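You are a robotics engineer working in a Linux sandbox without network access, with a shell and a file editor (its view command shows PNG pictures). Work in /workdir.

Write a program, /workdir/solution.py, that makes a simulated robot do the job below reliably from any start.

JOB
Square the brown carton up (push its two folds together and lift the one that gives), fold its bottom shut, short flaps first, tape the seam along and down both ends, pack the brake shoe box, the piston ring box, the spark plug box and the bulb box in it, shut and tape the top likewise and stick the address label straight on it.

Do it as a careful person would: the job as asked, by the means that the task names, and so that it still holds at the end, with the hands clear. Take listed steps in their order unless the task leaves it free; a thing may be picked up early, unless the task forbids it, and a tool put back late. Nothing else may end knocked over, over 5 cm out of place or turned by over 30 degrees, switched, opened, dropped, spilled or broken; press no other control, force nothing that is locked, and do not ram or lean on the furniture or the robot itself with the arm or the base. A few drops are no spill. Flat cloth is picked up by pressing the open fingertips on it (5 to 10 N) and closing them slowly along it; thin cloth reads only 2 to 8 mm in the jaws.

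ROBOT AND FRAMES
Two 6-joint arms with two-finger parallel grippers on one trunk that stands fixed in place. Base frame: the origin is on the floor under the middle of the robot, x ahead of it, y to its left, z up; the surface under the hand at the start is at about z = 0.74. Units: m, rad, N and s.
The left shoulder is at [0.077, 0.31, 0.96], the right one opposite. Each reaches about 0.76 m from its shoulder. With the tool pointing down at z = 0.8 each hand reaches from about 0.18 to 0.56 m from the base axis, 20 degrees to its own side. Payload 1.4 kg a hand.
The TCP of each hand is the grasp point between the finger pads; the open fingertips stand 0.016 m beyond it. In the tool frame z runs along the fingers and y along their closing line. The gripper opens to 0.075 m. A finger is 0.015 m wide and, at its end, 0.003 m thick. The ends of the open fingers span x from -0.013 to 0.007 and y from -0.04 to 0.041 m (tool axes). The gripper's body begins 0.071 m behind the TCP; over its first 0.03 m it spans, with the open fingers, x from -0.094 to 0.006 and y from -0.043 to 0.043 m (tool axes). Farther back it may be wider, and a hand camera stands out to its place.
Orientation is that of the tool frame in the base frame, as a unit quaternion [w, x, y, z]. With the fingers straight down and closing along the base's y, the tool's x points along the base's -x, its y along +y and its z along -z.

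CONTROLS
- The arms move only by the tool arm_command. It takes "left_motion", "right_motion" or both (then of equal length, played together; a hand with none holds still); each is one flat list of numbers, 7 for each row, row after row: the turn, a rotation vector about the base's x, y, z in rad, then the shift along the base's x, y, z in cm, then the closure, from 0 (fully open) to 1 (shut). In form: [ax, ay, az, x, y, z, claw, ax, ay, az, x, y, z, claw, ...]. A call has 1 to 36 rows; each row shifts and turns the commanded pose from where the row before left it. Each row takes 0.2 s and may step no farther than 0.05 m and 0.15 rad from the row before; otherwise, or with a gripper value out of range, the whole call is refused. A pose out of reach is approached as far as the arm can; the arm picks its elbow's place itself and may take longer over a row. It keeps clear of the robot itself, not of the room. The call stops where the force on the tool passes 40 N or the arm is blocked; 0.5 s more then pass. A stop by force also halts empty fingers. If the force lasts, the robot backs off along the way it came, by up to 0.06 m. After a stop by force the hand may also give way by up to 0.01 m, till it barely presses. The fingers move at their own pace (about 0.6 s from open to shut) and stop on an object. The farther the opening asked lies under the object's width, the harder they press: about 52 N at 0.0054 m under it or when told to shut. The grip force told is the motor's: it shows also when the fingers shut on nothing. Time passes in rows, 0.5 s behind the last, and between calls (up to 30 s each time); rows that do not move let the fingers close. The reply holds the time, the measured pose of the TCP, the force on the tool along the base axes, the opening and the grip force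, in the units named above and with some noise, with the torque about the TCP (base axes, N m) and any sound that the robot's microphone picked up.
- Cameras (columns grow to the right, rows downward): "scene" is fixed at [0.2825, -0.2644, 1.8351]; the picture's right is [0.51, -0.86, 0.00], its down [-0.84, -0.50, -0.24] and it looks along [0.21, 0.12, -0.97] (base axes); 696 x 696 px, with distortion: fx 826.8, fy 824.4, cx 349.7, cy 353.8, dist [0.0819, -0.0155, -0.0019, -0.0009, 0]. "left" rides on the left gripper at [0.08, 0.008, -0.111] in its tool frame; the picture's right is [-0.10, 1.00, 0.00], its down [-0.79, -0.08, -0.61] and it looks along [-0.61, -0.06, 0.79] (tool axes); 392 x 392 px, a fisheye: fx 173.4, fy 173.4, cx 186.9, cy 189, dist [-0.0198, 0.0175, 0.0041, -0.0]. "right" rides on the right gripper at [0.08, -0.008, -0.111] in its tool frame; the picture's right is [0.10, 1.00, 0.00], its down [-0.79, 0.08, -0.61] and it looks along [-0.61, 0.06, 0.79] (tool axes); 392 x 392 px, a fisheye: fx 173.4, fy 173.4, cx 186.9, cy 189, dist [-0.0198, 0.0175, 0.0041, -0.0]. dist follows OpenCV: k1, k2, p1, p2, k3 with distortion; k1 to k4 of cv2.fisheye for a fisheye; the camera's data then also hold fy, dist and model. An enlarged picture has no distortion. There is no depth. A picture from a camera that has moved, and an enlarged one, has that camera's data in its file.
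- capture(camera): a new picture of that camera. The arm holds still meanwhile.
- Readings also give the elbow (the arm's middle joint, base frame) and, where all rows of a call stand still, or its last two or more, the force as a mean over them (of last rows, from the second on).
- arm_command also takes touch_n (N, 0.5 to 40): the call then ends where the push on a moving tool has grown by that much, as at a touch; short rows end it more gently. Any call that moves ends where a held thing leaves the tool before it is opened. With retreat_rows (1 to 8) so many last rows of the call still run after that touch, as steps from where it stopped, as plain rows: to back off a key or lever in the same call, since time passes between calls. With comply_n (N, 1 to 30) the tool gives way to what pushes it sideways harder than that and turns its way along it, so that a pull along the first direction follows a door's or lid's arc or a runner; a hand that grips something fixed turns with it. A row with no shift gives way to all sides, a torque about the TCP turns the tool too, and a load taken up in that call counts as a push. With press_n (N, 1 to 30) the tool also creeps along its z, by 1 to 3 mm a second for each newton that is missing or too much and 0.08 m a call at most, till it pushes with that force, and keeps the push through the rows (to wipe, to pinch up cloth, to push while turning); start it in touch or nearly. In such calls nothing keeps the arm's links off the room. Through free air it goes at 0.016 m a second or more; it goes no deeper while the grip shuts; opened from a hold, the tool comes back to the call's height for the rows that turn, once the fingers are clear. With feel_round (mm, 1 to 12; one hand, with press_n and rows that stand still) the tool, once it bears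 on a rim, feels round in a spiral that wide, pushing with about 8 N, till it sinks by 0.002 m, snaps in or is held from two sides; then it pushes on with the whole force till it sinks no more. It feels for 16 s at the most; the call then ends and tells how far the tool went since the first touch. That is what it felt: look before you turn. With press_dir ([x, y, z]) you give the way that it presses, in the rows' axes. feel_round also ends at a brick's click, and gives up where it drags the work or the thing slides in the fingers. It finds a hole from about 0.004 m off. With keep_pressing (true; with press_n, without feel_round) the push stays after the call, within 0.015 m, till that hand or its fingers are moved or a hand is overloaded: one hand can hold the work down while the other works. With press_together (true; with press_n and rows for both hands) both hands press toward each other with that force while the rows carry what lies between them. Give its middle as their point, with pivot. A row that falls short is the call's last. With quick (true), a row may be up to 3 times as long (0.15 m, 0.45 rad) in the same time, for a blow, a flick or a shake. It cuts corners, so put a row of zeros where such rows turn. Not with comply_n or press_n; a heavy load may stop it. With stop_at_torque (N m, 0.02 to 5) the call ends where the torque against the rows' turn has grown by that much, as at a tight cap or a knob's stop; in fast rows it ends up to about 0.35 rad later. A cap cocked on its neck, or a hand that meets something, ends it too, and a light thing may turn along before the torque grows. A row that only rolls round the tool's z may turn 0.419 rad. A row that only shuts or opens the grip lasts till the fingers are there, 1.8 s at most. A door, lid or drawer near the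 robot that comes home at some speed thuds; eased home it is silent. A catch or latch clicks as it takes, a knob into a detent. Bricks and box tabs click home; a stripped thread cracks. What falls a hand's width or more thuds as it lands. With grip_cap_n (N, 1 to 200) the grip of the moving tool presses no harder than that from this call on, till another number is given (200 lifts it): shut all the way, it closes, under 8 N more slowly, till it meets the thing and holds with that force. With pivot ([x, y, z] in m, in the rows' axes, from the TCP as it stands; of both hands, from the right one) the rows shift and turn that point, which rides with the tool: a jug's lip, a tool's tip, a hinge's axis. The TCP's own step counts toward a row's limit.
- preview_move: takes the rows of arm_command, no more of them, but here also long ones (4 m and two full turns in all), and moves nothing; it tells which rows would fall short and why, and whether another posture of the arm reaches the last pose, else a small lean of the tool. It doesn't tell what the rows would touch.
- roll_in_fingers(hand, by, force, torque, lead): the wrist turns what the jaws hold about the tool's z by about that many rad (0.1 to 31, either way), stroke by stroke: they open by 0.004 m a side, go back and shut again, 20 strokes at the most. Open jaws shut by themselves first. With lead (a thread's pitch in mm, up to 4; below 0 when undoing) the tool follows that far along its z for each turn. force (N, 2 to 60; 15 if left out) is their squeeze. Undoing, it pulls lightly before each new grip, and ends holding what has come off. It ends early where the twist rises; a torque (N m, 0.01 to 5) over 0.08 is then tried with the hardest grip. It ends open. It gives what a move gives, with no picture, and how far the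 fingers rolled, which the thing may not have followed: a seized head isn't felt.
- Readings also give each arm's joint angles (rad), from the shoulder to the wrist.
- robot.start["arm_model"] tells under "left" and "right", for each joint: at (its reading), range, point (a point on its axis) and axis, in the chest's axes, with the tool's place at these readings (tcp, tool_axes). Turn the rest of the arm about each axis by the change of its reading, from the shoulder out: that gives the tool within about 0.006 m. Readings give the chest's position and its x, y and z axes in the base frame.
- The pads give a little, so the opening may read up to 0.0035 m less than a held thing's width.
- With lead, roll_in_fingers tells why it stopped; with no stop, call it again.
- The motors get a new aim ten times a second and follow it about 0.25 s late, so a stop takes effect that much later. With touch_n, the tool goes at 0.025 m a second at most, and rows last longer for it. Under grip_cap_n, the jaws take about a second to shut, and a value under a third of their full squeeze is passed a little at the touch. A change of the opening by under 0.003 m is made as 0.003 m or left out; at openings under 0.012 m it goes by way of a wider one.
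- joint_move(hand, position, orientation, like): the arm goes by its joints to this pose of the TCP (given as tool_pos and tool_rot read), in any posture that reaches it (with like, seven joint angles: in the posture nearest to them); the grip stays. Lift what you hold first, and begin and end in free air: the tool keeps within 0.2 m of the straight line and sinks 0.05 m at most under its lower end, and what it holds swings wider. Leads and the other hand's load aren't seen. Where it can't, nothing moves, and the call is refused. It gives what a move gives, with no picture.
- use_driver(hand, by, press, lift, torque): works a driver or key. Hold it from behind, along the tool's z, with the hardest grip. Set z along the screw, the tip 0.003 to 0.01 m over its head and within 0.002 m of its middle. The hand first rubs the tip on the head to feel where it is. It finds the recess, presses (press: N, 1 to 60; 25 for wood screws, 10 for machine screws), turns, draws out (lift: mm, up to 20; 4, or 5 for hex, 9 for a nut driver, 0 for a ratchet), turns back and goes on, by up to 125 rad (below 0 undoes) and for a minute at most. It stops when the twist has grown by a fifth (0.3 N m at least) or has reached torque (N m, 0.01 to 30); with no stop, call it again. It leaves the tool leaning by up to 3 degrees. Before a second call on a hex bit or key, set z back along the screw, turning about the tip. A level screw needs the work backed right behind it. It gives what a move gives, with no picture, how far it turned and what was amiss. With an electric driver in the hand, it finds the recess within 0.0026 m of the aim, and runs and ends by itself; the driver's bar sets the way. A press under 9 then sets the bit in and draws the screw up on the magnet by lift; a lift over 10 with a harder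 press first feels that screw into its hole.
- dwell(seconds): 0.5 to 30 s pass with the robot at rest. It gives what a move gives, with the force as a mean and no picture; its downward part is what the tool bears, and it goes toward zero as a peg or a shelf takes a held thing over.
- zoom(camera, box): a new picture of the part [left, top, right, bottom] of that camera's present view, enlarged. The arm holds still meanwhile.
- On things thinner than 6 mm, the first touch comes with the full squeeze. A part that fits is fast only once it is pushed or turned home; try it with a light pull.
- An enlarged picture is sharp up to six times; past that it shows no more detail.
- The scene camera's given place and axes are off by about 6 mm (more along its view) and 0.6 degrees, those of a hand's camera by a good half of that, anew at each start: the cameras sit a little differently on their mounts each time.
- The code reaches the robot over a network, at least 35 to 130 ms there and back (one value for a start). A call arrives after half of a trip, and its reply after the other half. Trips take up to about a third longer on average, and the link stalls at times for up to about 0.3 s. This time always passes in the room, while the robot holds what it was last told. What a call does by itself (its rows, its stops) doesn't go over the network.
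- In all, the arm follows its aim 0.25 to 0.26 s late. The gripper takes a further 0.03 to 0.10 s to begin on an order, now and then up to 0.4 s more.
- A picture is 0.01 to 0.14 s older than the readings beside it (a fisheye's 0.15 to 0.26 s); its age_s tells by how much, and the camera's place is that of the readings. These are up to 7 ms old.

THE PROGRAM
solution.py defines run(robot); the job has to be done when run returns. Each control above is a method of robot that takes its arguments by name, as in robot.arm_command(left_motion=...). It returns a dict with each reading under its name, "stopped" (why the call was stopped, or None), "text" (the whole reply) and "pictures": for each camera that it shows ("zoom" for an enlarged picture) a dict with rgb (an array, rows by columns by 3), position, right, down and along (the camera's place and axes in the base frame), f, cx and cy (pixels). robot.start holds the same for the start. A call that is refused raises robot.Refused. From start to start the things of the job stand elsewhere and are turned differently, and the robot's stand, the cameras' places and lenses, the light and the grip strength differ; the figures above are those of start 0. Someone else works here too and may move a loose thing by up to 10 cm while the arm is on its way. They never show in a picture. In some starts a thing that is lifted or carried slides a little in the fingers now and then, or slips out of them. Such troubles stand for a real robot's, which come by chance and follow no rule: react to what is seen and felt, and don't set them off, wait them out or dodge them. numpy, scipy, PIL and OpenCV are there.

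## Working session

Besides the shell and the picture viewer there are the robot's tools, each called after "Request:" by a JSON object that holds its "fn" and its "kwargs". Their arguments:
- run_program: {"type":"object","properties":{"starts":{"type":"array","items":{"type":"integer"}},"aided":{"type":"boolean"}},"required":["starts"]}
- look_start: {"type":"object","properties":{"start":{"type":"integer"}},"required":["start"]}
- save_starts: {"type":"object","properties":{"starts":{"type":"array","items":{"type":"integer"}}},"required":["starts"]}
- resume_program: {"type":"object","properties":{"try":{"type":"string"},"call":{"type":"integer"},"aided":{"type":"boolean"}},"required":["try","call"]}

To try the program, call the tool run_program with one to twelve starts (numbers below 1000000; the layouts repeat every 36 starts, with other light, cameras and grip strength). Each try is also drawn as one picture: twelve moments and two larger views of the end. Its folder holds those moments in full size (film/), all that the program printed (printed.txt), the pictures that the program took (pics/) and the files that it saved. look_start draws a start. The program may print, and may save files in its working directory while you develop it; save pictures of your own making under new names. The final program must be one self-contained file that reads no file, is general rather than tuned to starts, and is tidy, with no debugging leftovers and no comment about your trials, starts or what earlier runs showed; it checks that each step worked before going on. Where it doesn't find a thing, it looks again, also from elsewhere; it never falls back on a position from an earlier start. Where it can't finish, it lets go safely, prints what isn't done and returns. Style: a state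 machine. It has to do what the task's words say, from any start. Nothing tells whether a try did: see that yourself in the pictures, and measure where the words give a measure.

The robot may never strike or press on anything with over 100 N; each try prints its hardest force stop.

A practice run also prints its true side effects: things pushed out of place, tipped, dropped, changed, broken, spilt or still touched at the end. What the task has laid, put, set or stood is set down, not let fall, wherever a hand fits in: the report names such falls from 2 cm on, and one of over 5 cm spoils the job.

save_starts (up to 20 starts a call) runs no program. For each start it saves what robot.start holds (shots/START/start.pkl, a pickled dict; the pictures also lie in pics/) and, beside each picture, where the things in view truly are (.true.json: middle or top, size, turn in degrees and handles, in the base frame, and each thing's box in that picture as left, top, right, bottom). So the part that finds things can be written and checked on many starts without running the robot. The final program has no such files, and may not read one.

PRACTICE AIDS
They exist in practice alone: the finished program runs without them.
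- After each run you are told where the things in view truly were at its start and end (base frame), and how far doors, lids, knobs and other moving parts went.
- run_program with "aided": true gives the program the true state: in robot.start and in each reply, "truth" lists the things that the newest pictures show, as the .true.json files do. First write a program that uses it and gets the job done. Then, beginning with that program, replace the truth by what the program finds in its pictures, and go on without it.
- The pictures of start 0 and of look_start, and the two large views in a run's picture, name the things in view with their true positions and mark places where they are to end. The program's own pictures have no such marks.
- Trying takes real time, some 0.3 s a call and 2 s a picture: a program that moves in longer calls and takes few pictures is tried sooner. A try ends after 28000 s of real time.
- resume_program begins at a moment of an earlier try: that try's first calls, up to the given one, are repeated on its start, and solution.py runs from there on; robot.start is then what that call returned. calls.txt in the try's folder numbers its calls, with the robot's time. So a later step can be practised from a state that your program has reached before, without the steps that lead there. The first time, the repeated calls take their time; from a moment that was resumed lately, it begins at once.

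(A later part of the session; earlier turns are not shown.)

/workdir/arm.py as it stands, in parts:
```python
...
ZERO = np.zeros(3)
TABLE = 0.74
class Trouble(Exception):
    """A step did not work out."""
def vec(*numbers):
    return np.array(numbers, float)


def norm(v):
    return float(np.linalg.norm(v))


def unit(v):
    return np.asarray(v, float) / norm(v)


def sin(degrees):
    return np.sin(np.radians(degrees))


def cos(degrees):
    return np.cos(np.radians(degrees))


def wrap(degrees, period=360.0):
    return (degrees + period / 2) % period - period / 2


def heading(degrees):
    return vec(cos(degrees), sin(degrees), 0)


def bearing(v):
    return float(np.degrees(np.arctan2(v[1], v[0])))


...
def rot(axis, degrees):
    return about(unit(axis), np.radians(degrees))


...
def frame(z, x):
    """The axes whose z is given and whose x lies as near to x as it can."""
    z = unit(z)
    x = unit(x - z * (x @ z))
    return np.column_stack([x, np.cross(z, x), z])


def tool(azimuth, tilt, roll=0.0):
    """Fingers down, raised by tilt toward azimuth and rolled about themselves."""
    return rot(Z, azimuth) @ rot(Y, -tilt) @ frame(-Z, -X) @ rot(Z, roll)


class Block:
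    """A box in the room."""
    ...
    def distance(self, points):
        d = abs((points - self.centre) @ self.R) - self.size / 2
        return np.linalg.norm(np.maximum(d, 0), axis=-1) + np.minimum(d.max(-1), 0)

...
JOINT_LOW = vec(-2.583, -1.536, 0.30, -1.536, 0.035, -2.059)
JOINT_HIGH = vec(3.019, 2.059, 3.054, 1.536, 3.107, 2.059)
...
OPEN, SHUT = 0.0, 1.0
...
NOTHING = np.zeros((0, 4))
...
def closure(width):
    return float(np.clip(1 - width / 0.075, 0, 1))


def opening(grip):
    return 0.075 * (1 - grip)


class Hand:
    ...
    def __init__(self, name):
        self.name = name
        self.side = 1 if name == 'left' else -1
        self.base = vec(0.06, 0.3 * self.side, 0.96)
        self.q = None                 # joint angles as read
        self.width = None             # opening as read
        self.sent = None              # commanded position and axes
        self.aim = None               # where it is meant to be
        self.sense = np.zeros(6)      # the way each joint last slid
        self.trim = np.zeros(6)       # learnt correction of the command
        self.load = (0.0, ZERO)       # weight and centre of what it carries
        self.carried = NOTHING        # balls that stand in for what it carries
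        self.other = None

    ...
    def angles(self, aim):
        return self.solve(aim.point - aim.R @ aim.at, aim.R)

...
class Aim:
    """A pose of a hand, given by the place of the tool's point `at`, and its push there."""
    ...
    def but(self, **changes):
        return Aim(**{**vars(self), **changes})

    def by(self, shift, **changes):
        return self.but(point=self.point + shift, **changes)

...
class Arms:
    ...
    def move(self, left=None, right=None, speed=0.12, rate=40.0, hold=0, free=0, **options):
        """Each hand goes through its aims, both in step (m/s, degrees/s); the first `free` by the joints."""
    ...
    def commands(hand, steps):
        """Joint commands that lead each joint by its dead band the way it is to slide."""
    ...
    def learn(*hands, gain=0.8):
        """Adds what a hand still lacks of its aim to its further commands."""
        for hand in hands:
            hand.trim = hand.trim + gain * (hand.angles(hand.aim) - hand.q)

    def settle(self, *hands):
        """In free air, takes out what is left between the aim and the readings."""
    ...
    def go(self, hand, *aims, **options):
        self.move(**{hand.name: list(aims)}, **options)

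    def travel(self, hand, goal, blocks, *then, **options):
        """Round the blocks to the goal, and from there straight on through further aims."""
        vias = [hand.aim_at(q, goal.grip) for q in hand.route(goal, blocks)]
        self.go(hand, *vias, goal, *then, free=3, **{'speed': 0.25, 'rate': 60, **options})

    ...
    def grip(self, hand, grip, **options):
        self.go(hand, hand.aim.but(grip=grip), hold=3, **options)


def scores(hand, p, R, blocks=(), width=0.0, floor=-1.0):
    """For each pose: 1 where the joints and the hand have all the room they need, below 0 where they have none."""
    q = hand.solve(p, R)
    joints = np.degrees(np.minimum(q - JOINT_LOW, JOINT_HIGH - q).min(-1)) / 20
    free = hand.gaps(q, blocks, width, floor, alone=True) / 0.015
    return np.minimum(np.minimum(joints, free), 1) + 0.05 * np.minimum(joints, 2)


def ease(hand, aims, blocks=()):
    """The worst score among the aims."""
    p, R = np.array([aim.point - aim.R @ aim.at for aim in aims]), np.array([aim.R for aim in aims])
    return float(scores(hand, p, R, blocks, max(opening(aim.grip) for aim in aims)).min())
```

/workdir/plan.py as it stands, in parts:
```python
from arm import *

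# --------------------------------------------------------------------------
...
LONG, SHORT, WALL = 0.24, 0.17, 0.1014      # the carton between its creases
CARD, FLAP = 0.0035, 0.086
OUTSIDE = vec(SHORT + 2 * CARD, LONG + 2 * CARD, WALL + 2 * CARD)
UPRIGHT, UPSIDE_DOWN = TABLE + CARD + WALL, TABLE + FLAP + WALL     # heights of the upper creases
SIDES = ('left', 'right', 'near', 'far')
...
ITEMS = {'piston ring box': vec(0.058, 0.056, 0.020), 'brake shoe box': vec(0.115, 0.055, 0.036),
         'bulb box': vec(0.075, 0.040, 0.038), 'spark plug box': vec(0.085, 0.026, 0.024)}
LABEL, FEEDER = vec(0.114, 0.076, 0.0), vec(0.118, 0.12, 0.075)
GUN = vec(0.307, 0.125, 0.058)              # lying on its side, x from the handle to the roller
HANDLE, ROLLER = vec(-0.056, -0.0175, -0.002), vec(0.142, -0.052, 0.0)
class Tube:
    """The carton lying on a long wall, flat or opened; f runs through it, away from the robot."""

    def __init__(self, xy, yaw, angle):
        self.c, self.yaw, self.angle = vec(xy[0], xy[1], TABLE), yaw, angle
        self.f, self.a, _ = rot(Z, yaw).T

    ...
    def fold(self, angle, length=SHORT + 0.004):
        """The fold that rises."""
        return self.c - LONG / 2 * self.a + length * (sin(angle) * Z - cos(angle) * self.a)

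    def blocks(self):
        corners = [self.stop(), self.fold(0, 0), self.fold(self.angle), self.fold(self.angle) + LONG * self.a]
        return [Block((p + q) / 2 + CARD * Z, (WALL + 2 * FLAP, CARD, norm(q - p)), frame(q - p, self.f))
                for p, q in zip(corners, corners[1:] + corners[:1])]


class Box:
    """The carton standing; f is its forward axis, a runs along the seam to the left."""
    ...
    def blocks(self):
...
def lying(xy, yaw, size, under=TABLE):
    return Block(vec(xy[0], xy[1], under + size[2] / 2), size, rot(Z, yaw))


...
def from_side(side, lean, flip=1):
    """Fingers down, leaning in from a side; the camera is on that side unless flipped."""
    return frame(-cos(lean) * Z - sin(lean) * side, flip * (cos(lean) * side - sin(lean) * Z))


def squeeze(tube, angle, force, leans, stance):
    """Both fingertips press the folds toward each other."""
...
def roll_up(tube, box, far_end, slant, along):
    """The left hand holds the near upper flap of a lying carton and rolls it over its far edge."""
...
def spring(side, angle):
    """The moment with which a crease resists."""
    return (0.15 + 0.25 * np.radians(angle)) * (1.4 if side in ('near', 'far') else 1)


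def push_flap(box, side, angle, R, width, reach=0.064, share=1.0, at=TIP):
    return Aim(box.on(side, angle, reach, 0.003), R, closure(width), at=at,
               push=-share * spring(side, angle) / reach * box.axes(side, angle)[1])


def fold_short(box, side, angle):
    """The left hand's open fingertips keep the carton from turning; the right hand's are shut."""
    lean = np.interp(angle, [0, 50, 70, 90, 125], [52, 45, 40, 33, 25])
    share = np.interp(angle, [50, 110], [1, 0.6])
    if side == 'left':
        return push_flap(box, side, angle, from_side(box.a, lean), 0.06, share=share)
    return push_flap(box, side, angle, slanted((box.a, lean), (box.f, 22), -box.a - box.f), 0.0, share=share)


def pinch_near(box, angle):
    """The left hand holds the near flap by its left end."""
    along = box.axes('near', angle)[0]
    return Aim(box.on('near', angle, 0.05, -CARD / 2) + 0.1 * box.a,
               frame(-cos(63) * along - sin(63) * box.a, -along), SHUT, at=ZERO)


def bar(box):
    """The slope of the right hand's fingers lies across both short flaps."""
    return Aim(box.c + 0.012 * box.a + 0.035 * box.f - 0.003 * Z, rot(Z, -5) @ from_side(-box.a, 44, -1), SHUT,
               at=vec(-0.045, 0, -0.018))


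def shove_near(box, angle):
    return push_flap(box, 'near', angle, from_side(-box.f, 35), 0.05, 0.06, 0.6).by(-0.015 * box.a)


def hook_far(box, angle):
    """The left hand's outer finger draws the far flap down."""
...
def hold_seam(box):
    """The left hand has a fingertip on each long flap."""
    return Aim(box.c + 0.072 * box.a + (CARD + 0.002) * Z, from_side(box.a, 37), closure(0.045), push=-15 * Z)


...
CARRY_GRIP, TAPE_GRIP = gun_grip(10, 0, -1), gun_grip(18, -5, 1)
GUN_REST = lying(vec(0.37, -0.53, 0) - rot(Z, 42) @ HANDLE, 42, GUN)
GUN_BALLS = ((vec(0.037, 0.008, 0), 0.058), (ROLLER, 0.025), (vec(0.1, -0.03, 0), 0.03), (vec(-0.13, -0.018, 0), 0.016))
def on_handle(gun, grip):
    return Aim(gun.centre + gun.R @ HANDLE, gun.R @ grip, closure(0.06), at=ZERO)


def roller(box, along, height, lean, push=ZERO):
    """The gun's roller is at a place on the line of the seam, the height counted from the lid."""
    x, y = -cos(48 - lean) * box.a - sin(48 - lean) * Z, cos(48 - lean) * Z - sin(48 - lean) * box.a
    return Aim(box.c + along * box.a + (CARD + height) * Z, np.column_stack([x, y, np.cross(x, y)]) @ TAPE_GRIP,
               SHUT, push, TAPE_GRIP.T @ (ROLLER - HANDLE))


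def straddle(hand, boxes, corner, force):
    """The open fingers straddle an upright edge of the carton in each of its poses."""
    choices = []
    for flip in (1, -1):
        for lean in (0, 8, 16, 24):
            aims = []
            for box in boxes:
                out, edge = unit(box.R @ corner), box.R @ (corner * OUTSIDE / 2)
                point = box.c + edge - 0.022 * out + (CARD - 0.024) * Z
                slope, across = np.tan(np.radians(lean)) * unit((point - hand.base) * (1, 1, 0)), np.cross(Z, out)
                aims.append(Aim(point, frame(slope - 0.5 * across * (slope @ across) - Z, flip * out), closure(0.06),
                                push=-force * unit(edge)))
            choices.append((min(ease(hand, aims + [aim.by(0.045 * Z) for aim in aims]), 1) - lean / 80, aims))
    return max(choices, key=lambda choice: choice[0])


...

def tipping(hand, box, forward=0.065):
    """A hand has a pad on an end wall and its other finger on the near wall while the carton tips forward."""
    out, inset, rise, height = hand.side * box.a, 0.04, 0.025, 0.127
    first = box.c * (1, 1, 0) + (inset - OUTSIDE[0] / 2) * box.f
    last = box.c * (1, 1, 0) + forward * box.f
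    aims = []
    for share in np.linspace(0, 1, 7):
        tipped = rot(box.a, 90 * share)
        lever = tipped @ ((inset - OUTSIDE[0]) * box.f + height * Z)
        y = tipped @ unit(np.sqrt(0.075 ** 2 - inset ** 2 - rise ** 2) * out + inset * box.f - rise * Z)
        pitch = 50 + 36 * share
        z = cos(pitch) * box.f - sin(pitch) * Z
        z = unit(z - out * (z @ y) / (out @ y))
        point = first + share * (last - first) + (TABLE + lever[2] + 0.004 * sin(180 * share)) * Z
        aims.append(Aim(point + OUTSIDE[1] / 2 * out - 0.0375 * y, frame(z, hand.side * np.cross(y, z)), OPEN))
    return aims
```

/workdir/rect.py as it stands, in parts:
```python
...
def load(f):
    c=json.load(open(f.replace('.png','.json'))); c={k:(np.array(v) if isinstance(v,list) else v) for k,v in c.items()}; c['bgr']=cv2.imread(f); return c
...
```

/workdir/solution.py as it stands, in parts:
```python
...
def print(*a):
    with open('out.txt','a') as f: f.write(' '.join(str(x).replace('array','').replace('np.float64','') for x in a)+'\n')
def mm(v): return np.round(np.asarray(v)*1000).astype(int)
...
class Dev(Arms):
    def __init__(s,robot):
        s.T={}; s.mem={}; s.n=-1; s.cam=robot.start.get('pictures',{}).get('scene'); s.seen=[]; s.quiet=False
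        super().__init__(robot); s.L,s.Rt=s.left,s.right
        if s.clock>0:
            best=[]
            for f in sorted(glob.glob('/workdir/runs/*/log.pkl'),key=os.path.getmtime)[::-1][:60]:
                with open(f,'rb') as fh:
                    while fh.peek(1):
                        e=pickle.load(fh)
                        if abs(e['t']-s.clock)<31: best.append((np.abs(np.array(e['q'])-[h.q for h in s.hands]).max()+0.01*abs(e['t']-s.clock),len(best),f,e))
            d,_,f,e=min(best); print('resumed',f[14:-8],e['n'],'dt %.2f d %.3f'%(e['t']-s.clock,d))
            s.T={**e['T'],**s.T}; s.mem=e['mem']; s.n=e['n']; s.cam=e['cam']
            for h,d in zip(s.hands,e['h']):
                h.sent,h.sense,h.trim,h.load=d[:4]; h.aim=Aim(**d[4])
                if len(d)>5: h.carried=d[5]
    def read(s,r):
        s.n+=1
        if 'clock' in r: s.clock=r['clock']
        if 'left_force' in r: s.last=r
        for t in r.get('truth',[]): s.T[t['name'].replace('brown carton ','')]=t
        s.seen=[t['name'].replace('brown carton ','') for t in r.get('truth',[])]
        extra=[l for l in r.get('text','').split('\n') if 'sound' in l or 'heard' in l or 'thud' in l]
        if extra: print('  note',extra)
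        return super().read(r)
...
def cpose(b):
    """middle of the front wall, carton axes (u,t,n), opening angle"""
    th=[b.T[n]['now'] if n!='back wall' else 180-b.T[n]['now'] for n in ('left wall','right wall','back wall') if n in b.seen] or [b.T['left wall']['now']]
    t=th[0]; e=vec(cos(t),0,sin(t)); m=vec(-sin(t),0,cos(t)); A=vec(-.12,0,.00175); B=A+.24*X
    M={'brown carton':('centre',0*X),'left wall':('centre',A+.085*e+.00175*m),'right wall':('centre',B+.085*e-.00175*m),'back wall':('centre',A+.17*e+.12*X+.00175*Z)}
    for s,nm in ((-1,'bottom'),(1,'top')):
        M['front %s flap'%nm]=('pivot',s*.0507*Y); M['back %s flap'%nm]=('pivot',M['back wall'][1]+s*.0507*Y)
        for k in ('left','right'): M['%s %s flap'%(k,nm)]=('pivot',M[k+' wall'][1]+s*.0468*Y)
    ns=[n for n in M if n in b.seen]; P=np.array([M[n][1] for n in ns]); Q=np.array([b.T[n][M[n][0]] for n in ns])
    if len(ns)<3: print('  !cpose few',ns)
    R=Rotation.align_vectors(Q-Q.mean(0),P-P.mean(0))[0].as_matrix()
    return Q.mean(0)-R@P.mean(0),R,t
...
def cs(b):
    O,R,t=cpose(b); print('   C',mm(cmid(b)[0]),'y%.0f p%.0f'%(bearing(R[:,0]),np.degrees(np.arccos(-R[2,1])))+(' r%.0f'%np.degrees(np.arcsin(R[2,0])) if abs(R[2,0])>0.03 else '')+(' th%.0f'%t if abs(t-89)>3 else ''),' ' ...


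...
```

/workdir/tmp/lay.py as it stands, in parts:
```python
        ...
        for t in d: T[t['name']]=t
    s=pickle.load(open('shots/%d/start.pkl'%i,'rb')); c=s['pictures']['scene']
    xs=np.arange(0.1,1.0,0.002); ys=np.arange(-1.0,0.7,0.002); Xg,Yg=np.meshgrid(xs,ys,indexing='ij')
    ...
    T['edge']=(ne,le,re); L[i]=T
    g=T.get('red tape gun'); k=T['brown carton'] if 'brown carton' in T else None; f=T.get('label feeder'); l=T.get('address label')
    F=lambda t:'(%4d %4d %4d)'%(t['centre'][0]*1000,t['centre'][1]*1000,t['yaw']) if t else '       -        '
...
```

```bash
cd /workdir; python3 - <<'E'
s=open('plan.py').read()
i=s.index('def fold_short'); j=s.index('def pinch_near')
s=s[:i]+'''def fold_short(box, side, angle):
    """The left hand's open fingertips keep the carton from turning; the right hand's are shut."""
    def planned(*values):
        return np.interp(angle, (0, 30, 60, 90, 120), values)

    share = planned(1, 1, 0.9, 0.7, 0.6)
    if side == 'left':
        return push_flap(box, side, angle, from_side(box.a, planned(52, 48, 42, 33, 26)), 0.06, share=share)
    R = (rot(box.a, -planned(38, 36, 30, 18, 15)) @ from_side(-box.a, planned(45, 43, 38, 22, 12))
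         @ rot(Z, planned(35, 40, 45, 38, 20)))
    return push_flap(box, side, angle, R, 0.0, share=share)


'''+s[j:]
i=s.index('def straddle'); j=s.index('def tipping')
s=s[:i]+'''def straddle(hand, boxes, corner, blocks):
    """The open fingers straddle an upright edge of the carton in each of its poses."""
    choices = []
    for flip, lean in product((1, -1), (0, 10, 20, 30)):
        aims = []
        for box in boxes:
            out, edge = unit(box.R @ corner), box.R @ (corner * OUTSIDE / 2)
            point = box.c + edge - 0.022 * out + (CARD - 0.024) * Z
            slope, across = np.tan(np.radians(lean)) * unit((point - hand.base) * (1, 1, 0)), np.cross(Z, out)
            aims.append(Aim(point, frame(slope - 0.5 * across * (slope @ across) - Z, flip * out), closure(0.06),
                            push=-3.5 * unit(edge)))
        choices.append((min(ease(hand, aims + [aim.by(0.04 * Z) for aim in aims], blocks), 0.8) - lean / 150, aims))
    return max(choices, key=lambda choice: choice[0])


def turning(hands, box, xy, turn, blocks):
    """The aims by which both hands carry two opposite corners through as much of a turn as they can."""
    choices = []
    for step, side in product({min(abs(turn), most) for most in (85, 70, 55, 40, 25)}, (1, -1)):
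        boxes = [box.moved(box.c[:2] + k * (xy - box.c[:2]), box.yaw + k * step * np.sign(turn))
                 for k in np.linspace(0, 1, 5)]
        corner = vec(side, 1, 0)
        corner *= np.sign(boxes[2].R @ (corner * OUTSIDE) @ heading(125))
        (left_ease, left), (right_ease, right) = (straddle(hand, boxes, hand.side * corner, blocks) for hand in hands)
        merit = min(left_ease, right_ease)
        choices.append((min(merit, 0.35) + 0.02 * merit + (step + 30 * (step == abs(turn))) / 800,
                        merit, left, right, boxes[-1]))
    return max(choices, key=lambda choice: choice[0])[1:]


'''+s[j:]
s=s.replace("def tipping(hand, box, forward=0.065):","def tipping(hand, box, forward):")
s=s.replace("from arm import *","from arm import *\nfrom itertools import product")
s+='''

class Grasp:
    """A way to hold an item from above, told in axes that lie level with x along the jaws' slot."""

    def __init__(self, item, quarter, skew, tilt, lean, along):
        self.size = item.size[[1, 0, 2]] if quarter % 2 else item.size
        length, self.width, height = self.size
        self.R = rot(X, lean) @ tool(0, tilt)
        self.grip = closure(self.width / cos(skew) + 0.028)
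        lowest = 0.004 + opening(self.grip) / 2 * abs(sin(lean)) + 0.005 * sin(tilt)
        self.offset = vec(along * length, 0, max(lowest, height - 0.028) + 0.016 * cos(tilt))
        self.yaw = bearing(item.R[:, 0]) + 90 * quarter
        self.pick = self.at(item.centre, self.yaw, item.centre[2] - height / 2)
        self.pick.R = rot(Z, skew) @ self.pick.R
        self.fits = (self.width / cos(skew) + 0.015 * abs(sin(skew)) < 0.063
                     and lowest + self.width / 2 * abs(sin(lean)) < height - 0.01)
        self.cost = abs(skew) / 80 + abs(lean) / 60 + abs(along) + (tilt / 70) ** 2

    def at(self, xy, yaw, under):
        """The hand's aim with the item standing at a place."""
        return Aim(vec(xy[0], xy[1], under) + rot(Z, yaw) @ self.offset, rot(Z, yaw) @ self.R, self.grip, at=ZERO)

    def balls(self):
        radius = norm(self.size[1:]) / 2
        return np.array([[*(self.R.T @ (vec(x, 0, self.size[2] / 2) - self.offset)), radius]
                         for x in vec(-0.4, 0, 0.4) * self.size[0]])


def grasps(hand, item, blocks, tilts, leans=(0,), alongs=(0,)):
    """The grasps that the hand can reach, the best first, each with its merit."""
    every = [Grasp(item, *way) for way in product(range(4), (0, 8, -8, 18, -18), tilts, leans, alongs)
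             if item.size[1 - way[0] % 2] < 0.06]
    every = [grasp for grasp in every if grasp.fits]
    if not every:
        return []
    p, R = np.array([grasp.pick.point for grasp in every]), np.array([grasp.pick.R for grasp in every])
    width = opening(every[0].grip)
    merits = np.minimum(scores(hand, p, R, blocks, width, TABLE - 0.012), scores(hand, p + 0.07 * Z, R))
    rated = [(min(merit, 0.7) - grasp.cost, grasp) for merit, grasp in zip(merits, every) if merit > 0.2]
    return sorted(rated, key=lambda pair: -pair[0])


def pinch_label(label, pitch):
    """The left hand holds the label by the end that points back along its x."""
    way = label.R[:, 0]
    return Aim(label.centre - (LABEL[0] / 2 - 0.016) * way,
               frame(cos(pitch) * way - sin(pitch) * Z, np.cross(Z, way)), SHUT)
'''
open('plan.py','w').write(s)
E
cat > job.py <<'E'
from plan import *

# --------------------------------------------------------------------------
# The job
# --------------------------------------------------------------------------
PACKING_TILTS = (12, 20)
WEIGHTS = {'brake shoe box': 2.5, 'piston ring box': 0.5, 'spark plug box': 0.5, 'bulb box': 0.3}


class Job:
    """A state machine: each state is a method that does one step, checks it and names the next state."""

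    def __init__(self, arms, eye):
        self.arms, self.eye = arms, eye
        self.left, self.right = self.hands = arms.hands
        self.state = 'survey'
        self.things = {}              # what stands on the table beside the carton, by name
        self.carton = None
        self.edges = None             # the table's near and left edge
        self.gun_home = None
        self.packed = {}
        self.strokes = 0              # of tape, two to a seam
        self.heading_for = None       # the carton's yaw at the end of the turn in hand

    # ---- shared ----------------------------------------------------------
    def others(self, *but):
        return [block for name, block in self.things.items() if name not in but]

    def obstacles(self, *but):
        return self.others(*but) + (self.carton.blocks() if self.carton else [])

    def park(self, *hands):
        for hand in hands or self.hands:
            rest = Aim(vec(0.22, 0.5 * hand.side, 1.0), tool(50 * hand.side, 30), hand.aim.grip)
            if norm(hand.point() - rest.point) > 0.03:
                self.arms.travel(hand, rest, self.obstacles())

    def look(self):
        """Parks the hands and looks at the carton."""
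        self.park()
        self.carton = self.eye.carton(self.carton)
        return self.carton

    def approach(self, aims_for):
        """Brings the hands to their aims beside the carton, and again if it has been moved meanwhile."""
        for _ in range(3):
            before = self.carton
            for hand, aim in zip(self.hands, aims_for(before)):
                if aim is not None:
                    self.arms.travel(hand, aim.but(push=ZERO), self.obstacles())
            if not self.eye.moved(before):
                return before
            self.look()
        raise Trouble('the carton does not stay in its place')

    def spot(self, x, y):
        """A place near this one where the carton can turn clear of the table's edge and the label."""
        def cost(xy):
            gap = min(self.things[name].distance(vec(*xy, self.things[name].centre[2])) for name in ('label', 'feeder'))
            return norm(xy - (x, y)) + 3 * max(0, 0.18 - gap)

        least = min(max(self.edges[0] + 0.1, x - 0.025), x)
        return min((vec(u, v) for u in np.linspace(least, x, 4) for v in np.linspace(y - 0.05, y, 6)), key=cost)

    def work_pose(self, upright):
        x = np.clip(self.edges[0] + 0.105, 0.385, 0.46)
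        y = np.interp(x, (0.41, 0.46), (-0.075, -0.04) if upright else (-0.11, -0.06))
        return self.spot(x, y), 19 if upright else np.interp(x, (0.41, 0.46), (15, 18))

    # ---- items -----------------------------------------------------------
    def pick(self, hand, name, choose):
        """Takes an item with the grasp that choose gives for it."""
        for _ in range(3):
            item = self.things[name]
            grasp = choose(item)
            self.arms.travel(hand, grasp.pick.by(0.055 * Z), self.obstacles())
            self.arms.settle(hand)
            self.things[name] = self.eye.item_below(hand, name, item)
            shift = self.things[name].centre - item.centre
            if norm(shift) < 0.02 and abs(wrap(bearing(self.things[name].R[:, 0]) - bearing(item.R[:, 0]), 180)) < 10:
                break
        else:
            raise Trouble('the %s does not stay in its place' % name)
        self.arms.go(hand, grasp.pick.by(shift + 0.03 * Z), grasp.pick.by(shift), speed=0.06)
        self.arms.settle(hand)
        self.arms.grip(hand, SHUT, grip_cap_n=25)
        hand.trim = 0 * hand.trim
        self.check_held(hand, name, grasp.width)
        del self.things[name]
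        hand.load, hand.carried = (WEIGHTS[name], ZERO), grasp.balls()
        self.arms.shift(hand, 0.07 * Z)
        self.check_held(hand, name, grasp.width)
        return grasp

    def check_held(self, hand, name, width):
        if abs(hand.width - width) > 0.009:
            raise Trouble('the %s is not in the %s hand' % (name, hand.name))

    def set_down(self, hand, name, grasp, aim):
        """Lowers the held item until it stands, and lets go of it."""
        self.check_held(hand, name, grasp.width)
        self.arms.go(hand, aim.by(0.012 * Z, grip=SHUT), speed=0.08)
        self.arms.learn(hand)
        self.arms.go(hand, aim.but(grip=SHUT, push=-(2 + hand.load[0]) * Z), speed=0.03, hold=1)
        height = hand.point(ZERO)[2] - aim.point[2]
        hand.load, hand.carried = (0.0, ZERO), NOTHING
        self.arms.go(hand, aim.by(height * Z, grip=closure(grasp.width + 0.009)), hold=3)
        hand.trim = 0 * hand.trim
        return height

    def shelf(self, hand, name, item):
        """The best grasp of an item, with a free place where the hand can put it for the left hand to take."""
        blocks, (near, left) = self.others(name), self.edges
        flat = self.carton.blocks()
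        if hand is self.left:
            places = [(vec(x, y, TABLE), blocks + flat) for x in np.arange(near + 0.06, 0.58, 0.025)
                      for y in np.arange(0.155, left - 0.04, 0.025)]
        else:
            places = [(self.carton.c + k * self.carton.a + 2 * CARD * Z, blocks) for k in (0.06, 0.02)]
        options = []
        for (point, near_by), swing in product(places, (0, 20, -20, 40, -40)):
            way = point - self.left.base
            there = lying(point, bearing(way) + swing, item.size, point[2])
            rim = there.centre + (np.array(list(product((-0.5, 0, 0.5), (-0.5, 0.5), (0,)))) * item.size) @ there.R.T
            gap = min(block.distance(rim).min() for block in near_by)
            if gap > 0.015 and rim[:, 0].min() > near + 0.01 and rim[:, 1].max() < left - 0.01:
                options.append((abs(norm(way[:2]) - 0.36) + abs(swing) / 400 + 3 * max(0, 0.045 - gap)
                                - 0.4 * point[1], there))
        options = [there for _, there in sorted(options, key=lambda pair: pair[0])[:40]]
        best = (-np.inf, None, None)
        for merit, grasp in grasps(hand, item, blocks, range(0, 56, 9), (0, 12, -12), (0, -0.25))[:30]:
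            if merit < best[0]:
                break
            for rank, (there, half) in enumerate(product(options, (0, 180))):
                aim = grasp.at(there.centre, bearing(there.R[:, 0]) + half, there.centre[2] - item.size[2] / 2)
                if merit - rank / 200 > best[0] and ease(hand, [aim, aim.by(0.07 * Z)], blocks) > 0.4:
                    best = merit - rank / 200, grasp, (aim, there)
        return best

    def packing_grasps(self, name, item):
        return grasps(self.left, item, self.others(name), PACKING_TILTS)

    def shelve(self, name):
        """Moves an item to the left, or on to the flat carton first if only the right hand reaches it."""
        plans = {hand: self.shelf(hand, name, self.things[name]) for hand in self.hands
                 if hand is self.left or self.things[name].centre[1] < 0.15 and isinstance(self.carton, Tube)
                 and self.things[name].centre[2] - self.things[name].size[2] / 2 < TABLE + CARD}
        hand = max(plans, key=lambda hand: plans[hand][0] - 0.45 * (hand is self.right))
        first = self.things[name]

        def choose(item):
            if item is not first:
                plans[hand] = self.shelf(hand, name, item)
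            if plans[hand][1] is None:
                raise Trouble('the %s is out of reach' % name)
            return plans[hand][1]

        self.park(hand.other)
        grasp = self.pick(hand, name, choose)
        aim, there = plans[hand][2]
        self.arms.travel(hand, aim.by(0.06 * Z, grip=SHUT), self.obstacles())
        self.set_down(hand, name, grasp, aim)
        self.things[name] = there
        self.arms.shift(hand, 0.07 * Z)

    # ---- the gun ---------------------------------------------------------
    def lift_gun(self, grip):
        hand = self.right
        for _ in range(3):
            gun = self.things['gun']
            if ease(hand, [on_handle(gun, grip)]) < 0.15:
                return False
            self.arms.travel(hand, on_handle(gun, grip).by(0.06 * Z), self.obstacles())
            self.arms.settle(hand)
            self.things['gun'] = self.eye.gun(gun)
            if norm(on_handle(self.things['gun'], grip).point - on_handle(gun, grip).point) < 0.02:
                break
        aim = on_handle(self.things['gun'], grip)
        self.arms.go(hand, aim.by(0.04 * Z), aim, speed=0.06)
        self.arms.settle(hand)
        self.arms.grip(hand, SHUT, grip_cap_n=200)
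        hand.trim = 0 * hand.trim
        self.check_held(hand, 'tape gun', 0.023)
        del self.things['gun']
        hand.load = 3.5, grip.T @ (0.03 * X - HANDLE)
        hand.carried = np.array([[*(grip.T @ (centre - HANDLE)), radius] for centre, radius in GUN_BALLS])
        self.arms.shift(hand, 0.06 * Z)
        self.check_held(hand, 'tape gun', 0.023)
        return True

    def lay_gun(self, gun, grip):
        hand, aim = self.right, on_handle(gun, grip).but(grip=SHUT)
        self.arms.travel(hand, aim.by(0.05 * Z), self.obstacles())
        self.arms.settle(hand)
        self.arms.go(hand, aim, speed=0.04)
        hand.load, hand.carried = (0.0, ZERO), NOTHING
        self.arms.go(hand, aim, hold=1)
        self.arms.grip(hand, closure(0.06))
        hand.trim = 0 * hand.trim
        self.things['gun'] = gun
        self.arms.shift(hand, 0.07 * Z)

    def take_gun(self):
        """The grip for taping can be had only where the gun lies turned to the left."""
        for _ in range(3):
            if self.lift_gun(TAPE_GRIP):
                return
            if not self.lift_gun(CARRY_GRIP):
                break
            self.lay_gun(GUN_REST, CARRY_GRIP)
        raise Trouble('the tape gun is out of reach')

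    # ---- states ----------------------------------------------------------
    def survey(self):
        self.park()
        self.edges, self.things, self.carton = self.eye.survey()
        self.arms.travel(self.right, Aim(vec(0.35, -0.55, 0.92), tool(-30, 20), OPEN), self.obstacles())
        self.things['gun'] = self.gun_home = self.eye.gun(None)
        return 'clear'

    def clear(self):
        """Makes room for the carton, and brings each item to where it can be taken for packing."""
        for _ in range(9):
            self.park()
            self.things.update(self.eye.items(ITEMS, self.things))
            amiss = [name for name in ITEMS if self.in_the_way(self.things[name])
                     or max([merit for merit, _ in self.packing_grasps(name, self.things[name])], default=0) < 0.2]
            if not amiss:
                return 'square'
            self.shelve(min(amiss, key=lambda name: norm(self.things[name].centre - self.left.base)))
        raise Trouble('the items cannot be put in order')

    @staticmethod
    def in_the_way(item):
        return item.centre[1] - abs(item.R[1, :2]) @ item.size[:2] / 2 < 0.1

    def square(self):
        """Opens the carton between two fingertips, carries it to its place and bends it on till it stays open."""
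        arms, tube = self.arms, self.look()
        if abs(tube.angle - 90) < 8:
            return 'stand'
        goal = Tube((np.clip(self.edges[0] + 0.12, 0.42, 0.47), -0.2), 0, 70)

        def pair(tube, angle, force, leans=(15, 5)):
            return squeeze(tube, angle, force, leans, stance)

        def merit(stance):
            aims = squeeze(tube, tube.angle, 0, (15, 5), stance), squeeze(tube, 60, 0, (58, 0), stance)
            return (sum(min(ease(hand, both, self.others()), 0.7) for hand, both in zip(self.hands, zip(*aims)))
                    - abs(stance[0]) * 3 - abs(stance[1] - 6) / 150 - abs(stance[2] - 11) / 100)

        def beside(tube, height):
            return [aim.by(0.02 * hand.side * tube.a + height * Z, push=ZERO)
                    for hand, aim in zip(self.hands, pair(tube, tube.angle, 0))]

        stance = max(product((0, 0.035, -0.035), (-8, 6, 16, 26, 35), (0, 11, 20, 28)), key=merit)
        tube = self.approach(lambda tube: beside(tube, 0.06))
        arms.move(*beside(tube, 0.02), hold=1)
        arms.move(*(aim.but(push=-4 * Z) for aim in beside(tube, 0)), speed=0.04, hold=1)
        arms.move(*(aim.but(push=-1 * Z) for aim in pair(tube, tube.angle, 0)), speed=0.03)
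        first = max(14, tube.angle)
        for leans in ((15, 5), (15, -5), (15, -15), (5, -15), (5, 5)):
            arms.move(*pair(tube, tube.angle, 8, leans), speed=0.06, hold=1)
            arms.move(*pair(tube, first, 18, leans), speed=0.06, hold=1)
            if (self.right.point() - self.left.point()) @ tube.a > -LONG - SHORT - 0.02 and self.right.point()[2] > TABLE + 0.02:
                break
        steps = [pair(tube, angle, force, (np.interp(angle, (14, 60), (leans[0], 58)), np.interp(angle, (14, 60), (leans[1], 0))))
                 for angle, force in ((25, 18), (35, 14), (45, 10), (60, 8)) if angle >= first or angle == 60]
        arms.move(*map(list, zip(*steps)), speed=0.06)
        stance = (stance[0], 6, 11)
        (left, right), (left_end, right_end) = steps[-1], pair(goal, 60, 8, (58, 0))
        arms.move([aim.by(0.012 * Z, push=aim.push * (1, 1, 0) + 2 * Z) for aim in (left, left_end)] + [left_end],
                  [right.by(0.012 * Z), right_end.by(0.012 * Z), right_end], speed=0.06, rate=20)

        def wall(angle, push):
            return right_end.but(point=goal.fold(angle, 0.168) - 0.004 * (sin(angle) * goal.a + cos(angle) * Z), push=push)

        arms.go(self.right, *(wall(angle, 4 * unit(goal.a - Z)) for angle in (75, 90, 105, 115)), speed=0.06)
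        arms.go(self.left, left_end.by(0.01 * goal.a + 0.005 * Z, push=ZERO), left_end.by(0.16 * goal.a + 0.1 * Z, push=ZERO))
        arms.go(self.right, wall(130, -2 * Z), wall(148, -2 * Z), speed=0.06, hold=3)
        arms.go(self.right, *(wall(angle, ZERO) for angle in (130, 115, 100, 85)), speed=0.06)
        arms.shift(self.right, 0.08 * Z - 0.05 * goal.a)
        self.carton = Tube(goal.c + 0.03 * goal.a, 0, 90)
        if abs(self.look().angle - 90) > 10:
            raise Trouble('the carton does not stay square')
        return 'stand'

    def roll(self, tube, box, far_end):
        """Stands a lying carton up by its near upper flap."""
        arms, hand = self.arms, self.left
        way = max(((40, 0.03), (40, 0), (30, 0), (45, 0.05)),
                  key=lambda way: min(ease(hand, roll_up(tube, box, far_end, *way)), 0.9) - way[1])

        def before(tube):
            return roll_up(tube, box, far_end, *way)[0].by(-0.045 * tube.f, grip=closure(0.04))

        tube = self.approach(lambda tube: (before(tube), None))
        aims = roll_up(tube, box, far_end, *way)
        arms.go(hand, aims[0].but(grip=closure(0.04)), speed=0.08)
        arms.grip(hand, SHUT, grip_cap_n=200)
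        if not 0.001 < hand.width < 0.007:
            raise Trouble('the flap is not in the hand')
        arms.go(hand, *aims[1:], speed=0.08, rate=25)
        self.carton = box
        arms.grip(hand, closure(0.03))
        arms.shift(hand, 0.02 * Z - 0.05 * hand.aim.R[:, 2])
        self.look()

    def stand(self):
        self.roll(self.carton, Box(*self.work_pose(False), UPSIDE_DOWN), WALL / 2 + FLAP)
        return 'short_flaps'

    def short_flaps(self):
        """Both hands fold the short flaps in at once, so that their pushes cancel."""
        arms = self.arms

        def both(box, angle, off=0.0, up=0.0):
            return [fold_short(box, hand.name, angle).by(off * hand.side * box.a + up * Z) for hand in self.hands]

        first = min(self.carton.angle['left'], self.carton.angle['right'], 60)
        box = self.approach(lambda box: both(box, first, 0.03, 0.04))
        arms.move(*(aim.but(push=ZERO) for aim in both(box, first, 0.015)))
        arms.learn(*self.hands)
        arms.move(*(aim.but(push=ZERO) for aim in both(box, first)), speed=0.04)
        for angle in (15, 30, 50, 70, 90, 108) + ((122,) if not self.packed else ()):
            if angle > first:
                arms.move(*both(box, angle), speed=0.05)
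                arms.learn(*self.hands)
        for hand in self.hands:
            hand.trim = 0 * hand.trim
        arms.move(*([fold_short(box, hand.name, angle).by(up * Z, push=ZERO) for angle, up in ((95, 0), (70, 0.015), (60, 0.07))]
                    for hand in self.hands), speed=0.08)
        box.angle.update(left=70, right=70)
        box = self.look()
        if min(box.angle['left'], box.angle['right']) < 45:
            raise Trouble('a short flap has sprung back')
        return 'long_flaps'

    def long_flaps(self):
        """The right hand keeps the short flaps down till the near flap covers them, then that flap till the far one is down."""
        arms, left, right = self.arms, self.left, self.right

        def before(box):
            aim = pinch_near(box, box.angle['near'])
            return aim.by(-0.06 * aim.R[:, 2], grip=closure(0.04))

        box = self.approach(lambda box: (before(box), bar(box).by(0.07 * Z)))
        arms.go(left, pinch_near(box, box.angle['near']).but(grip=closure(0.04)), speed=0.08)
        arms.grip(left, SHUT, grip_cap_n=200)
        if not 0.001 < left.width < 0.007:
            raise Trouble('the near flap is not in the hand')
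        arms.go(right, bar(box).but(push=-2 * Z), speed=0.04)

        def rolled(angle):
            return pinch_near(box, angle).but(push=-3 * Z, twist=0.6 * spring('near', angle) * box.a)

        arms.go(left, *(rolled(angle) for angle in (15, 35, 55) if angle > box.angle['near'] or angle == 55), rate=25)
        arms.go(right, right.aim.by(0.08 * Z, push=ZERO))
        arms.go(left, rolled(72), rate=25)
        box.angle.update(near=72, left=90, right=90)
        arms.travel(right, shove_near(box, 72).by(0.04 * Z, push=ZERO), self.obstacles())
        arms.go(right, shove_near(box, 72), speed=0.04)
        arms.go(left, left.aim.by(0.004 * Z, push=ZERO, twist=ZERO, grip=closure(0.016)), hold=2)
        arms.shift(left, -0.07 * left.aim.R[:, 2])
        arms.go(right, shove_near(box, 90).but(push=-18 * Z), speed=0.04)
        if right.point()[2] > box.rim + 0.016:
            raise Trouble('the near flap does not go down')
        box.angle.update(near=90)
        first = min(box.angle['far'], 45)
        beyond = hook_far(box, first).by(0.035 * box.f, push=ZERO)
        arms.travel(left, beyond.by(0.05 * Z), self.obstacles(), beyond)
        for angle in (15, 30, 45, 60, 75):
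            if angle > first:
                arms.go(left, hook_far(box, angle), speed=0.05)
                arms.learn(left)
        left.trim = 0 * left.trim
        arms.go(left, hold_seam(box), speed=0.04)
        arms.go(right, right.aim.by(0.05 * Z, push=ZERO))
        box.angle.update(far=90)
        self.park(right)
        self.carton = self.eye.carton(box)
        if min(self.carton.angle['near'], self.carton.angle['far']) < 75:
            raise Trouble('a long flap is not down')
        return 'tape'

    def tape(self):
        """One stroke up the right end and along the seam to past its middle, while the left hand holds the lid."""
        arms, left, right = self.arms, self.left, self.right
        if left.aim.push[2] == 0:
            hold = hold_seam(self.approach(lambda box: (hold_seam(box).by(0.03 * Z), None)))
            arms.go(left, hold.but(push=ZERO), hold, speed=0.08)
        hold = left.aim
        self.take_gun()
        box = self.carton = self.eye.carton(self.carton)
        arms.travel(right, roller(box, -0.168, -0.051, -60), self.obstacles())
        arms.learn(right)
        arms.go(right, roller(box, -0.133, -0.051, -60), speed=0.05)
        right.trim = 0 * right.trim
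        arms.move([hold.but(push=hold.push - 3.5 * box.a)],
                  [roller(box, -0.123, height, -60, 6.5 * box.a) for height in (-0.051, 0.004)], speed=0.03)
        arms.move(hold, roller(box, -0.133, 0.004, -60))
        arms.go(right, roller(box, -0.133, 0.034, -50), roller(box, -0.1, 0.034, -40), roller(box, -0.1, 0.016, -40),
                *(roller(box, along, 0.016, -40, -7 * Z) for along in (-0.1, 0.017)), speed=0.04, rate=20)
        arms.go(right, roller(box, 0.017, 0.016, -40), roller(box, 0.017, 0.064, -40), roller(box, -0.19, 0.064, -40))
        self.lay_gun(GUN_REST, TAPE_GRIP)
        arms.go(left, hold.but(push=ZERO), hold.by(0.05 * Z, push=ZERO))
        if not self.eye.taped(self.look()):
            raise Trouble('the tape is not on the seam')
        self.strokes += 1
        self.heading_for = None
        return {1: 'turn', 2: 'tip', 3: 'turn', 4: 'label'}[self.strokes]

    def turn_to(self, xy, yaw):
        """Turns and shifts the shut carton between the hands."""
        arms = self.arms
        for _ in range(6):
            turn = wrap(yaw - self.carton.yaw + 60) - 60
            if abs(turn) < 5 and norm(self.carton.c[:2] - xy) < 0.018:
                self.carton = self.carton.moved(self.carton.c, wrap(self.carton.yaw, 180))
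                return
            plan = []

            def beside(aim, height):
                return aim.by(height * Z - 0.025 * unit(aim.push), push=ZERO)

            def above(box):
                plan[:] = turning(self.hands, box, xy, wrap(yaw - box.yaw + 60) - 60, self.others())
                if plan[0] < -0.1:
                    raise Trouble('the corners of the carton are out of reach')
                return beside(plan[1][0], 0.045), beside(plan[2][0], 0.045)

            self.approach(above)
            _, left, right, there = plan
            arms.move(beside(left[0], 0), beside(right[0], 0), speed=0.08)
            arms.move(left[0], right[0], speed=0.04)
            arms.move(left[1:], right[1:], speed=0.07, rate=25, hold=1)
            self.carton = there
            arms.move(*([beside(aims[-1], 0), beside(aims[-1], 0.045)] for aims in (left, right)), speed=0.08)
            self.look()
        raise Trouble('the carton does not turn')

    def tipping_spot(self):
        x = np.clip(self.edges[0] + 0.1, 0.41, 0.46)
        return self.spot(x, np.interp(x, (0.42, 0.46), (-0.11, -0.07)))

    def turn(self):
        """Brings the other end of the seam to the right."""
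        xy, yaw = self.work_pose(True) if self.packed else (self.tipping_spot(), 5)
        self.turn_to(xy, 180 + yaw)
        return 'tape'

    def tip(self):
        """Tips the carton forward on to a long wall, its open end toward the robot."""
        arms = self.arms
        self.turn_to(self.tipping_spot(), 5)
        forward = min(0.065, 0.48 - self.carton.c[0])

        def beside(box, out, up):
            return [tipping(hand, box, forward)[0].by(out * hand.side * box.a - 0.02 * box.f + up * Z) for hand in self.hands]

        box = self.approach(lambda box: beside(box, 0.04, 0.02))
        arms.move(*beside(box, 0.02, 0))
        arms.learn(*self.hands)
        paths = {hand: tipping(hand, box, forward) for hand in self.hands}
        arms.move(*(aims[0].by(0.012 * hand.side * box.a) for hand, aims in paths.items()), speed=0.04)
        held = [[aim.by(0.002 * hand.side * box.a, push=0.3 * Z - 5 * hand.side * box.a) for aim in aims]
                for hand, aims in paths.items()]
        arms.move(*(aims[0] for aims in held), speed=0.03)
        arms.move(*(aims[1:] for aims in held), speed=0.05, rate=25)
        self.carton = Tube(box.c + forward * box.f, box.yaw, 90, shut=True)
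        arms.move(*([aims[-1], aims[-1].by(0.025 * hand.side * box.a + 0.02 * Z)] for hand, aims in paths.items()), speed=0.05)
        for hand in self.hands:
            hand.trim = 0 * hand.trim
        self.look()
        return 'right_up'

    def right_up(self):
        self.roll(self.carton, Box(*self.work_pose(True), UPRIGHT), OUTSIDE[2] / 2)
        return 'pack'

    def pack(self):
        """Two items side by side, and the light ones on top of them."""
        hand, names = self.left, [name for name in ITEMS if name not in self.packed]
        if not names:
            return 'short_flaps'
        name = names[0]
        self.look()
        self.things.update(self.eye.items(names, self.things))

        def choose(item):
            rated = self.packing_grasps(name, item)
            if not rated:
                raise Trouble('the %s cannot be taken as it lies' % name)
            return max(rated, key=lambda pair: pair[0] + min(0.5, room(pair[1])[0]))[1]

        def room(grasp):
            box, options = self.carton, []
            for along in (-0.01, -0.02, -0.03, -0.04, -0.05):
                low = grasp.at(box.c + along * box.a, box.yaw - 90, TABLE + 2 * CARD)
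                options.append((ease(hand, [low.by(up * Z, grip=SHUT) for up in (0, 0.05, 0.1, 0.15, 0.205)], box.blocks()), along))
            return max(options)

        if not self.packing_grasps(name, self.things[name]):
            self.shelve(name)
            return 'pack'
        grasp = self.pick(hand, name, choose)
        box, along = self.carton, room(grasp)[1]
        row = -0.037 if len(self.packed) % 2 == 0 else 0.037
        below = [place for place in self.packed.values() if place[0] == row]
        along, under = below[0][1:] if below else (along, TABLE + 2 * CARD)
        aim = grasp.at(box.c + along * box.a + row * box.f, box.yaw - 90, under).but(grip=SHUT)
        over = aim.by((box.rim + FLAP + 0.02 - under) * Z - 0.7 * row * box.f)
        self.arms.travel(hand, over, self.obstacles(), speed=0.15)
        self.check_held(hand, name, grasp.width)
        self.arms.learn(hand)
        self.arms.go(hand, over.by(-0.06 * Z), aim.by(0.05 * Z), speed=0.08)
        height = self.set_down(hand, name, grasp, aim)
        self.packed[name] = row, along, under + height + grasp.size[2]
        self.arms.go(hand, *(step.but(grip=hand.aim.grip) for step in (aim.by(0.05 * Z), over.by(-0.06 * Z), over)), speed=0.1)
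        return 'pack'

    def label(self):
        return None
E
sed -i "s/^ITEMS = .*/ITEMS = {'brake shoe box': vec(0.115, 0.055, 0.036), 'piston ring box': vec(0.058, 0.056, 0.020),/; s/^         'bulb box': vec(0.075, 0.040, 0.038), 'spark plug box'.*/         'spark plug box': vec(0.085, 0.026, 0.024), 'bulb box': vec(0.075, 0.040, 0.038)}/" plan.py
python3 - <<'E'
s=open('plan.py').read()
s=s.replace('''    def __init__(self, xy, yaw, angle):
        self.c, self.yaw, self.angle = vec(xy[0], xy[1], TABLE), yaw, angle
''','''    def __init__(self, xy, yaw, angle, shut=False):
        self.c, self.yaw, self.angle = vec(xy[0], xy[1], TABLE), yaw, angle
        self.shut = shut              # at its far end
''')
s=s.replace('''        return [Block((p + q) / 2 + CARD * Z, (WALL + 2 * FLAP, CARD, norm(q - p)), frame(q - p, self.f))
''','''        cut = FLAP * self.shut
        return [Block((p + q) / 2 + CARD * Z - cut / 2 * self.f, (WALL + 2 * FLAP - cut, CARD, norm(q - p)),
                      frame(q - p, self.f))
''')
open('plan.py','w').write(s)
E
cat > dev.py <<'E'
from job import *
import pickle,glob,os,sys,io,cv2
np.set_printoptions(precision=3,suppress=True,linewidth=170)
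def print(*a):
    with open('out.txt','a') as f: f.write(' '.join(str(x).replace('array','').replace('np.float64','') for x in a)+'\n')
def mm(v): return np.round(np.asarray(v)*1000).astype(int)
def project(pic,P):
    d=np.atleast_2d(P)-pic['position']; x=d@pic['right'];y=d@pic['down'];z=d@pic['along']
    m=pic.get('model'); fy=pic.get('fy',pic['f'])
    if m=='fisheye':
        r=np.hypot(x,y)+1e-12; t=np.arctan2(r,z); k=pic['dist']; td=t*(1+k[0]*t**2+k[1]*t**4+k[2]*t**6+k[3]*t**8); a,b=x/r*td,y/r*td
    else:
        a,b=x/z,y/z
        if m=='radial':
            k1,k2,p1,p2,k3=pic['dist']; r2=a*a+b*b; g=1+k1*r2+k2*r2*r2+k3*r2**3
            a,b=a*g+2*p1*a*b+p2*(r2+2*a*a),b*g+p1*(r2+2*b*b)+2*p2*a*b
    return np.column_stack([pic['cx']+pic['f']*a,pic['cy']+fy*b])
def _make(name):
    c=globals()[name]; return c.__new__(c)
class Pk(pickle.Pickler):
    def persistent_id(s,o):
        if type(o).__name__ in ('Aim','Block','Box','Tube','Grasp'): return (type(o).__name__,vars(o))
class Un(pickle.Unpickler):
    def persistent_load(s,p): o=_make(p[0]); o.__dict__.update(p[1]); return o
def records(f):
    with open(f,'rb') as fh:
        while fh.peek(1): yield Un(fh).load()
class Dev(Arms):
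    def __init__(s,robot):
        s.T={}; s.n=0; s.cam=robot.start.get('pictures',{}).get('scene'); s.seen=[]; s.quiet=True; s.job=None; s.saved=None; s.eye_saved=None; s.watch=None
        super().__init__(robot); s.n=0
        if s.clock>0:
            best=[]
            for f in sorted(glob.glob('/workdir/runs/*/log2.pkl'),key=lambda f:int(f[14:-9].split('_')[0]))[::-1][:40]:
                for e in records(f):
                    if abs(e['t']-s.clock)<31: best.append((np.abs(np.array(e['q'])-[h.q for h in s.hands]).max()+0.01*abs(e['t']-s.clock),-len(best),f,e))
            d,_,f,e=min(best); print('resumed',f[14:-9],e['n'],e['job']['state'],'dt %.2f d %.3f'%(e['t']-s.clock,d))
            s.T={**e['T'],**s.T}; s.saved=e['job']; s.n=e['n']; s.cam=e['cam']; s.eye_saved=e.get('eye')
            for h,d in zip(s.hands,e['h']): h.sent,h.sense,h.trim,h.load,h.aim,h.carried=d
    def read(s,r):
        s.n+=1
        if 'clock' in r: s.clock=r['clock']
        if 'left_force' in r: s.last=r
        for t in r.get('truth',[]): s.T[t['name'].replace('brown carton ','')]=t
        s.seen=[t['name'].replace('brown carton ','') for t in r.get('truth',[])]
        extra=[l for l in r.get('text','').split('\n') if 'sound' in l or 'heard' in l or 'thud' in l]
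        if extra: print('  #%d'%s.n,*extra)
        return super().read(r)
    def log(s):
        with open('log2.pkl','ab') as f:
            Pk(f).dump(dict(t=s.clock,n=s.n,T=s.T,seen=s.seen,job={k:v for k,v in vars(s.job).items() if k not in ('arms','eye','left','right','hands')},q=[h.q for h in s.hands],cam=s.cam and {k:v for k,v in s.cam.items() if k!='rgb'},
                eye=s.job.eye.memory(),h=[(h.sent,h.sense,h.trim,h.load,h.aim,h.carried) for h in s.hands]))
    def play(s,commands,**o):
        for h,c in commands.items():
            q=np.array([x[0] for x in c]); ov=np.maximum(JOINT_LOW-q,q-JOINT_HIGH).max(0)
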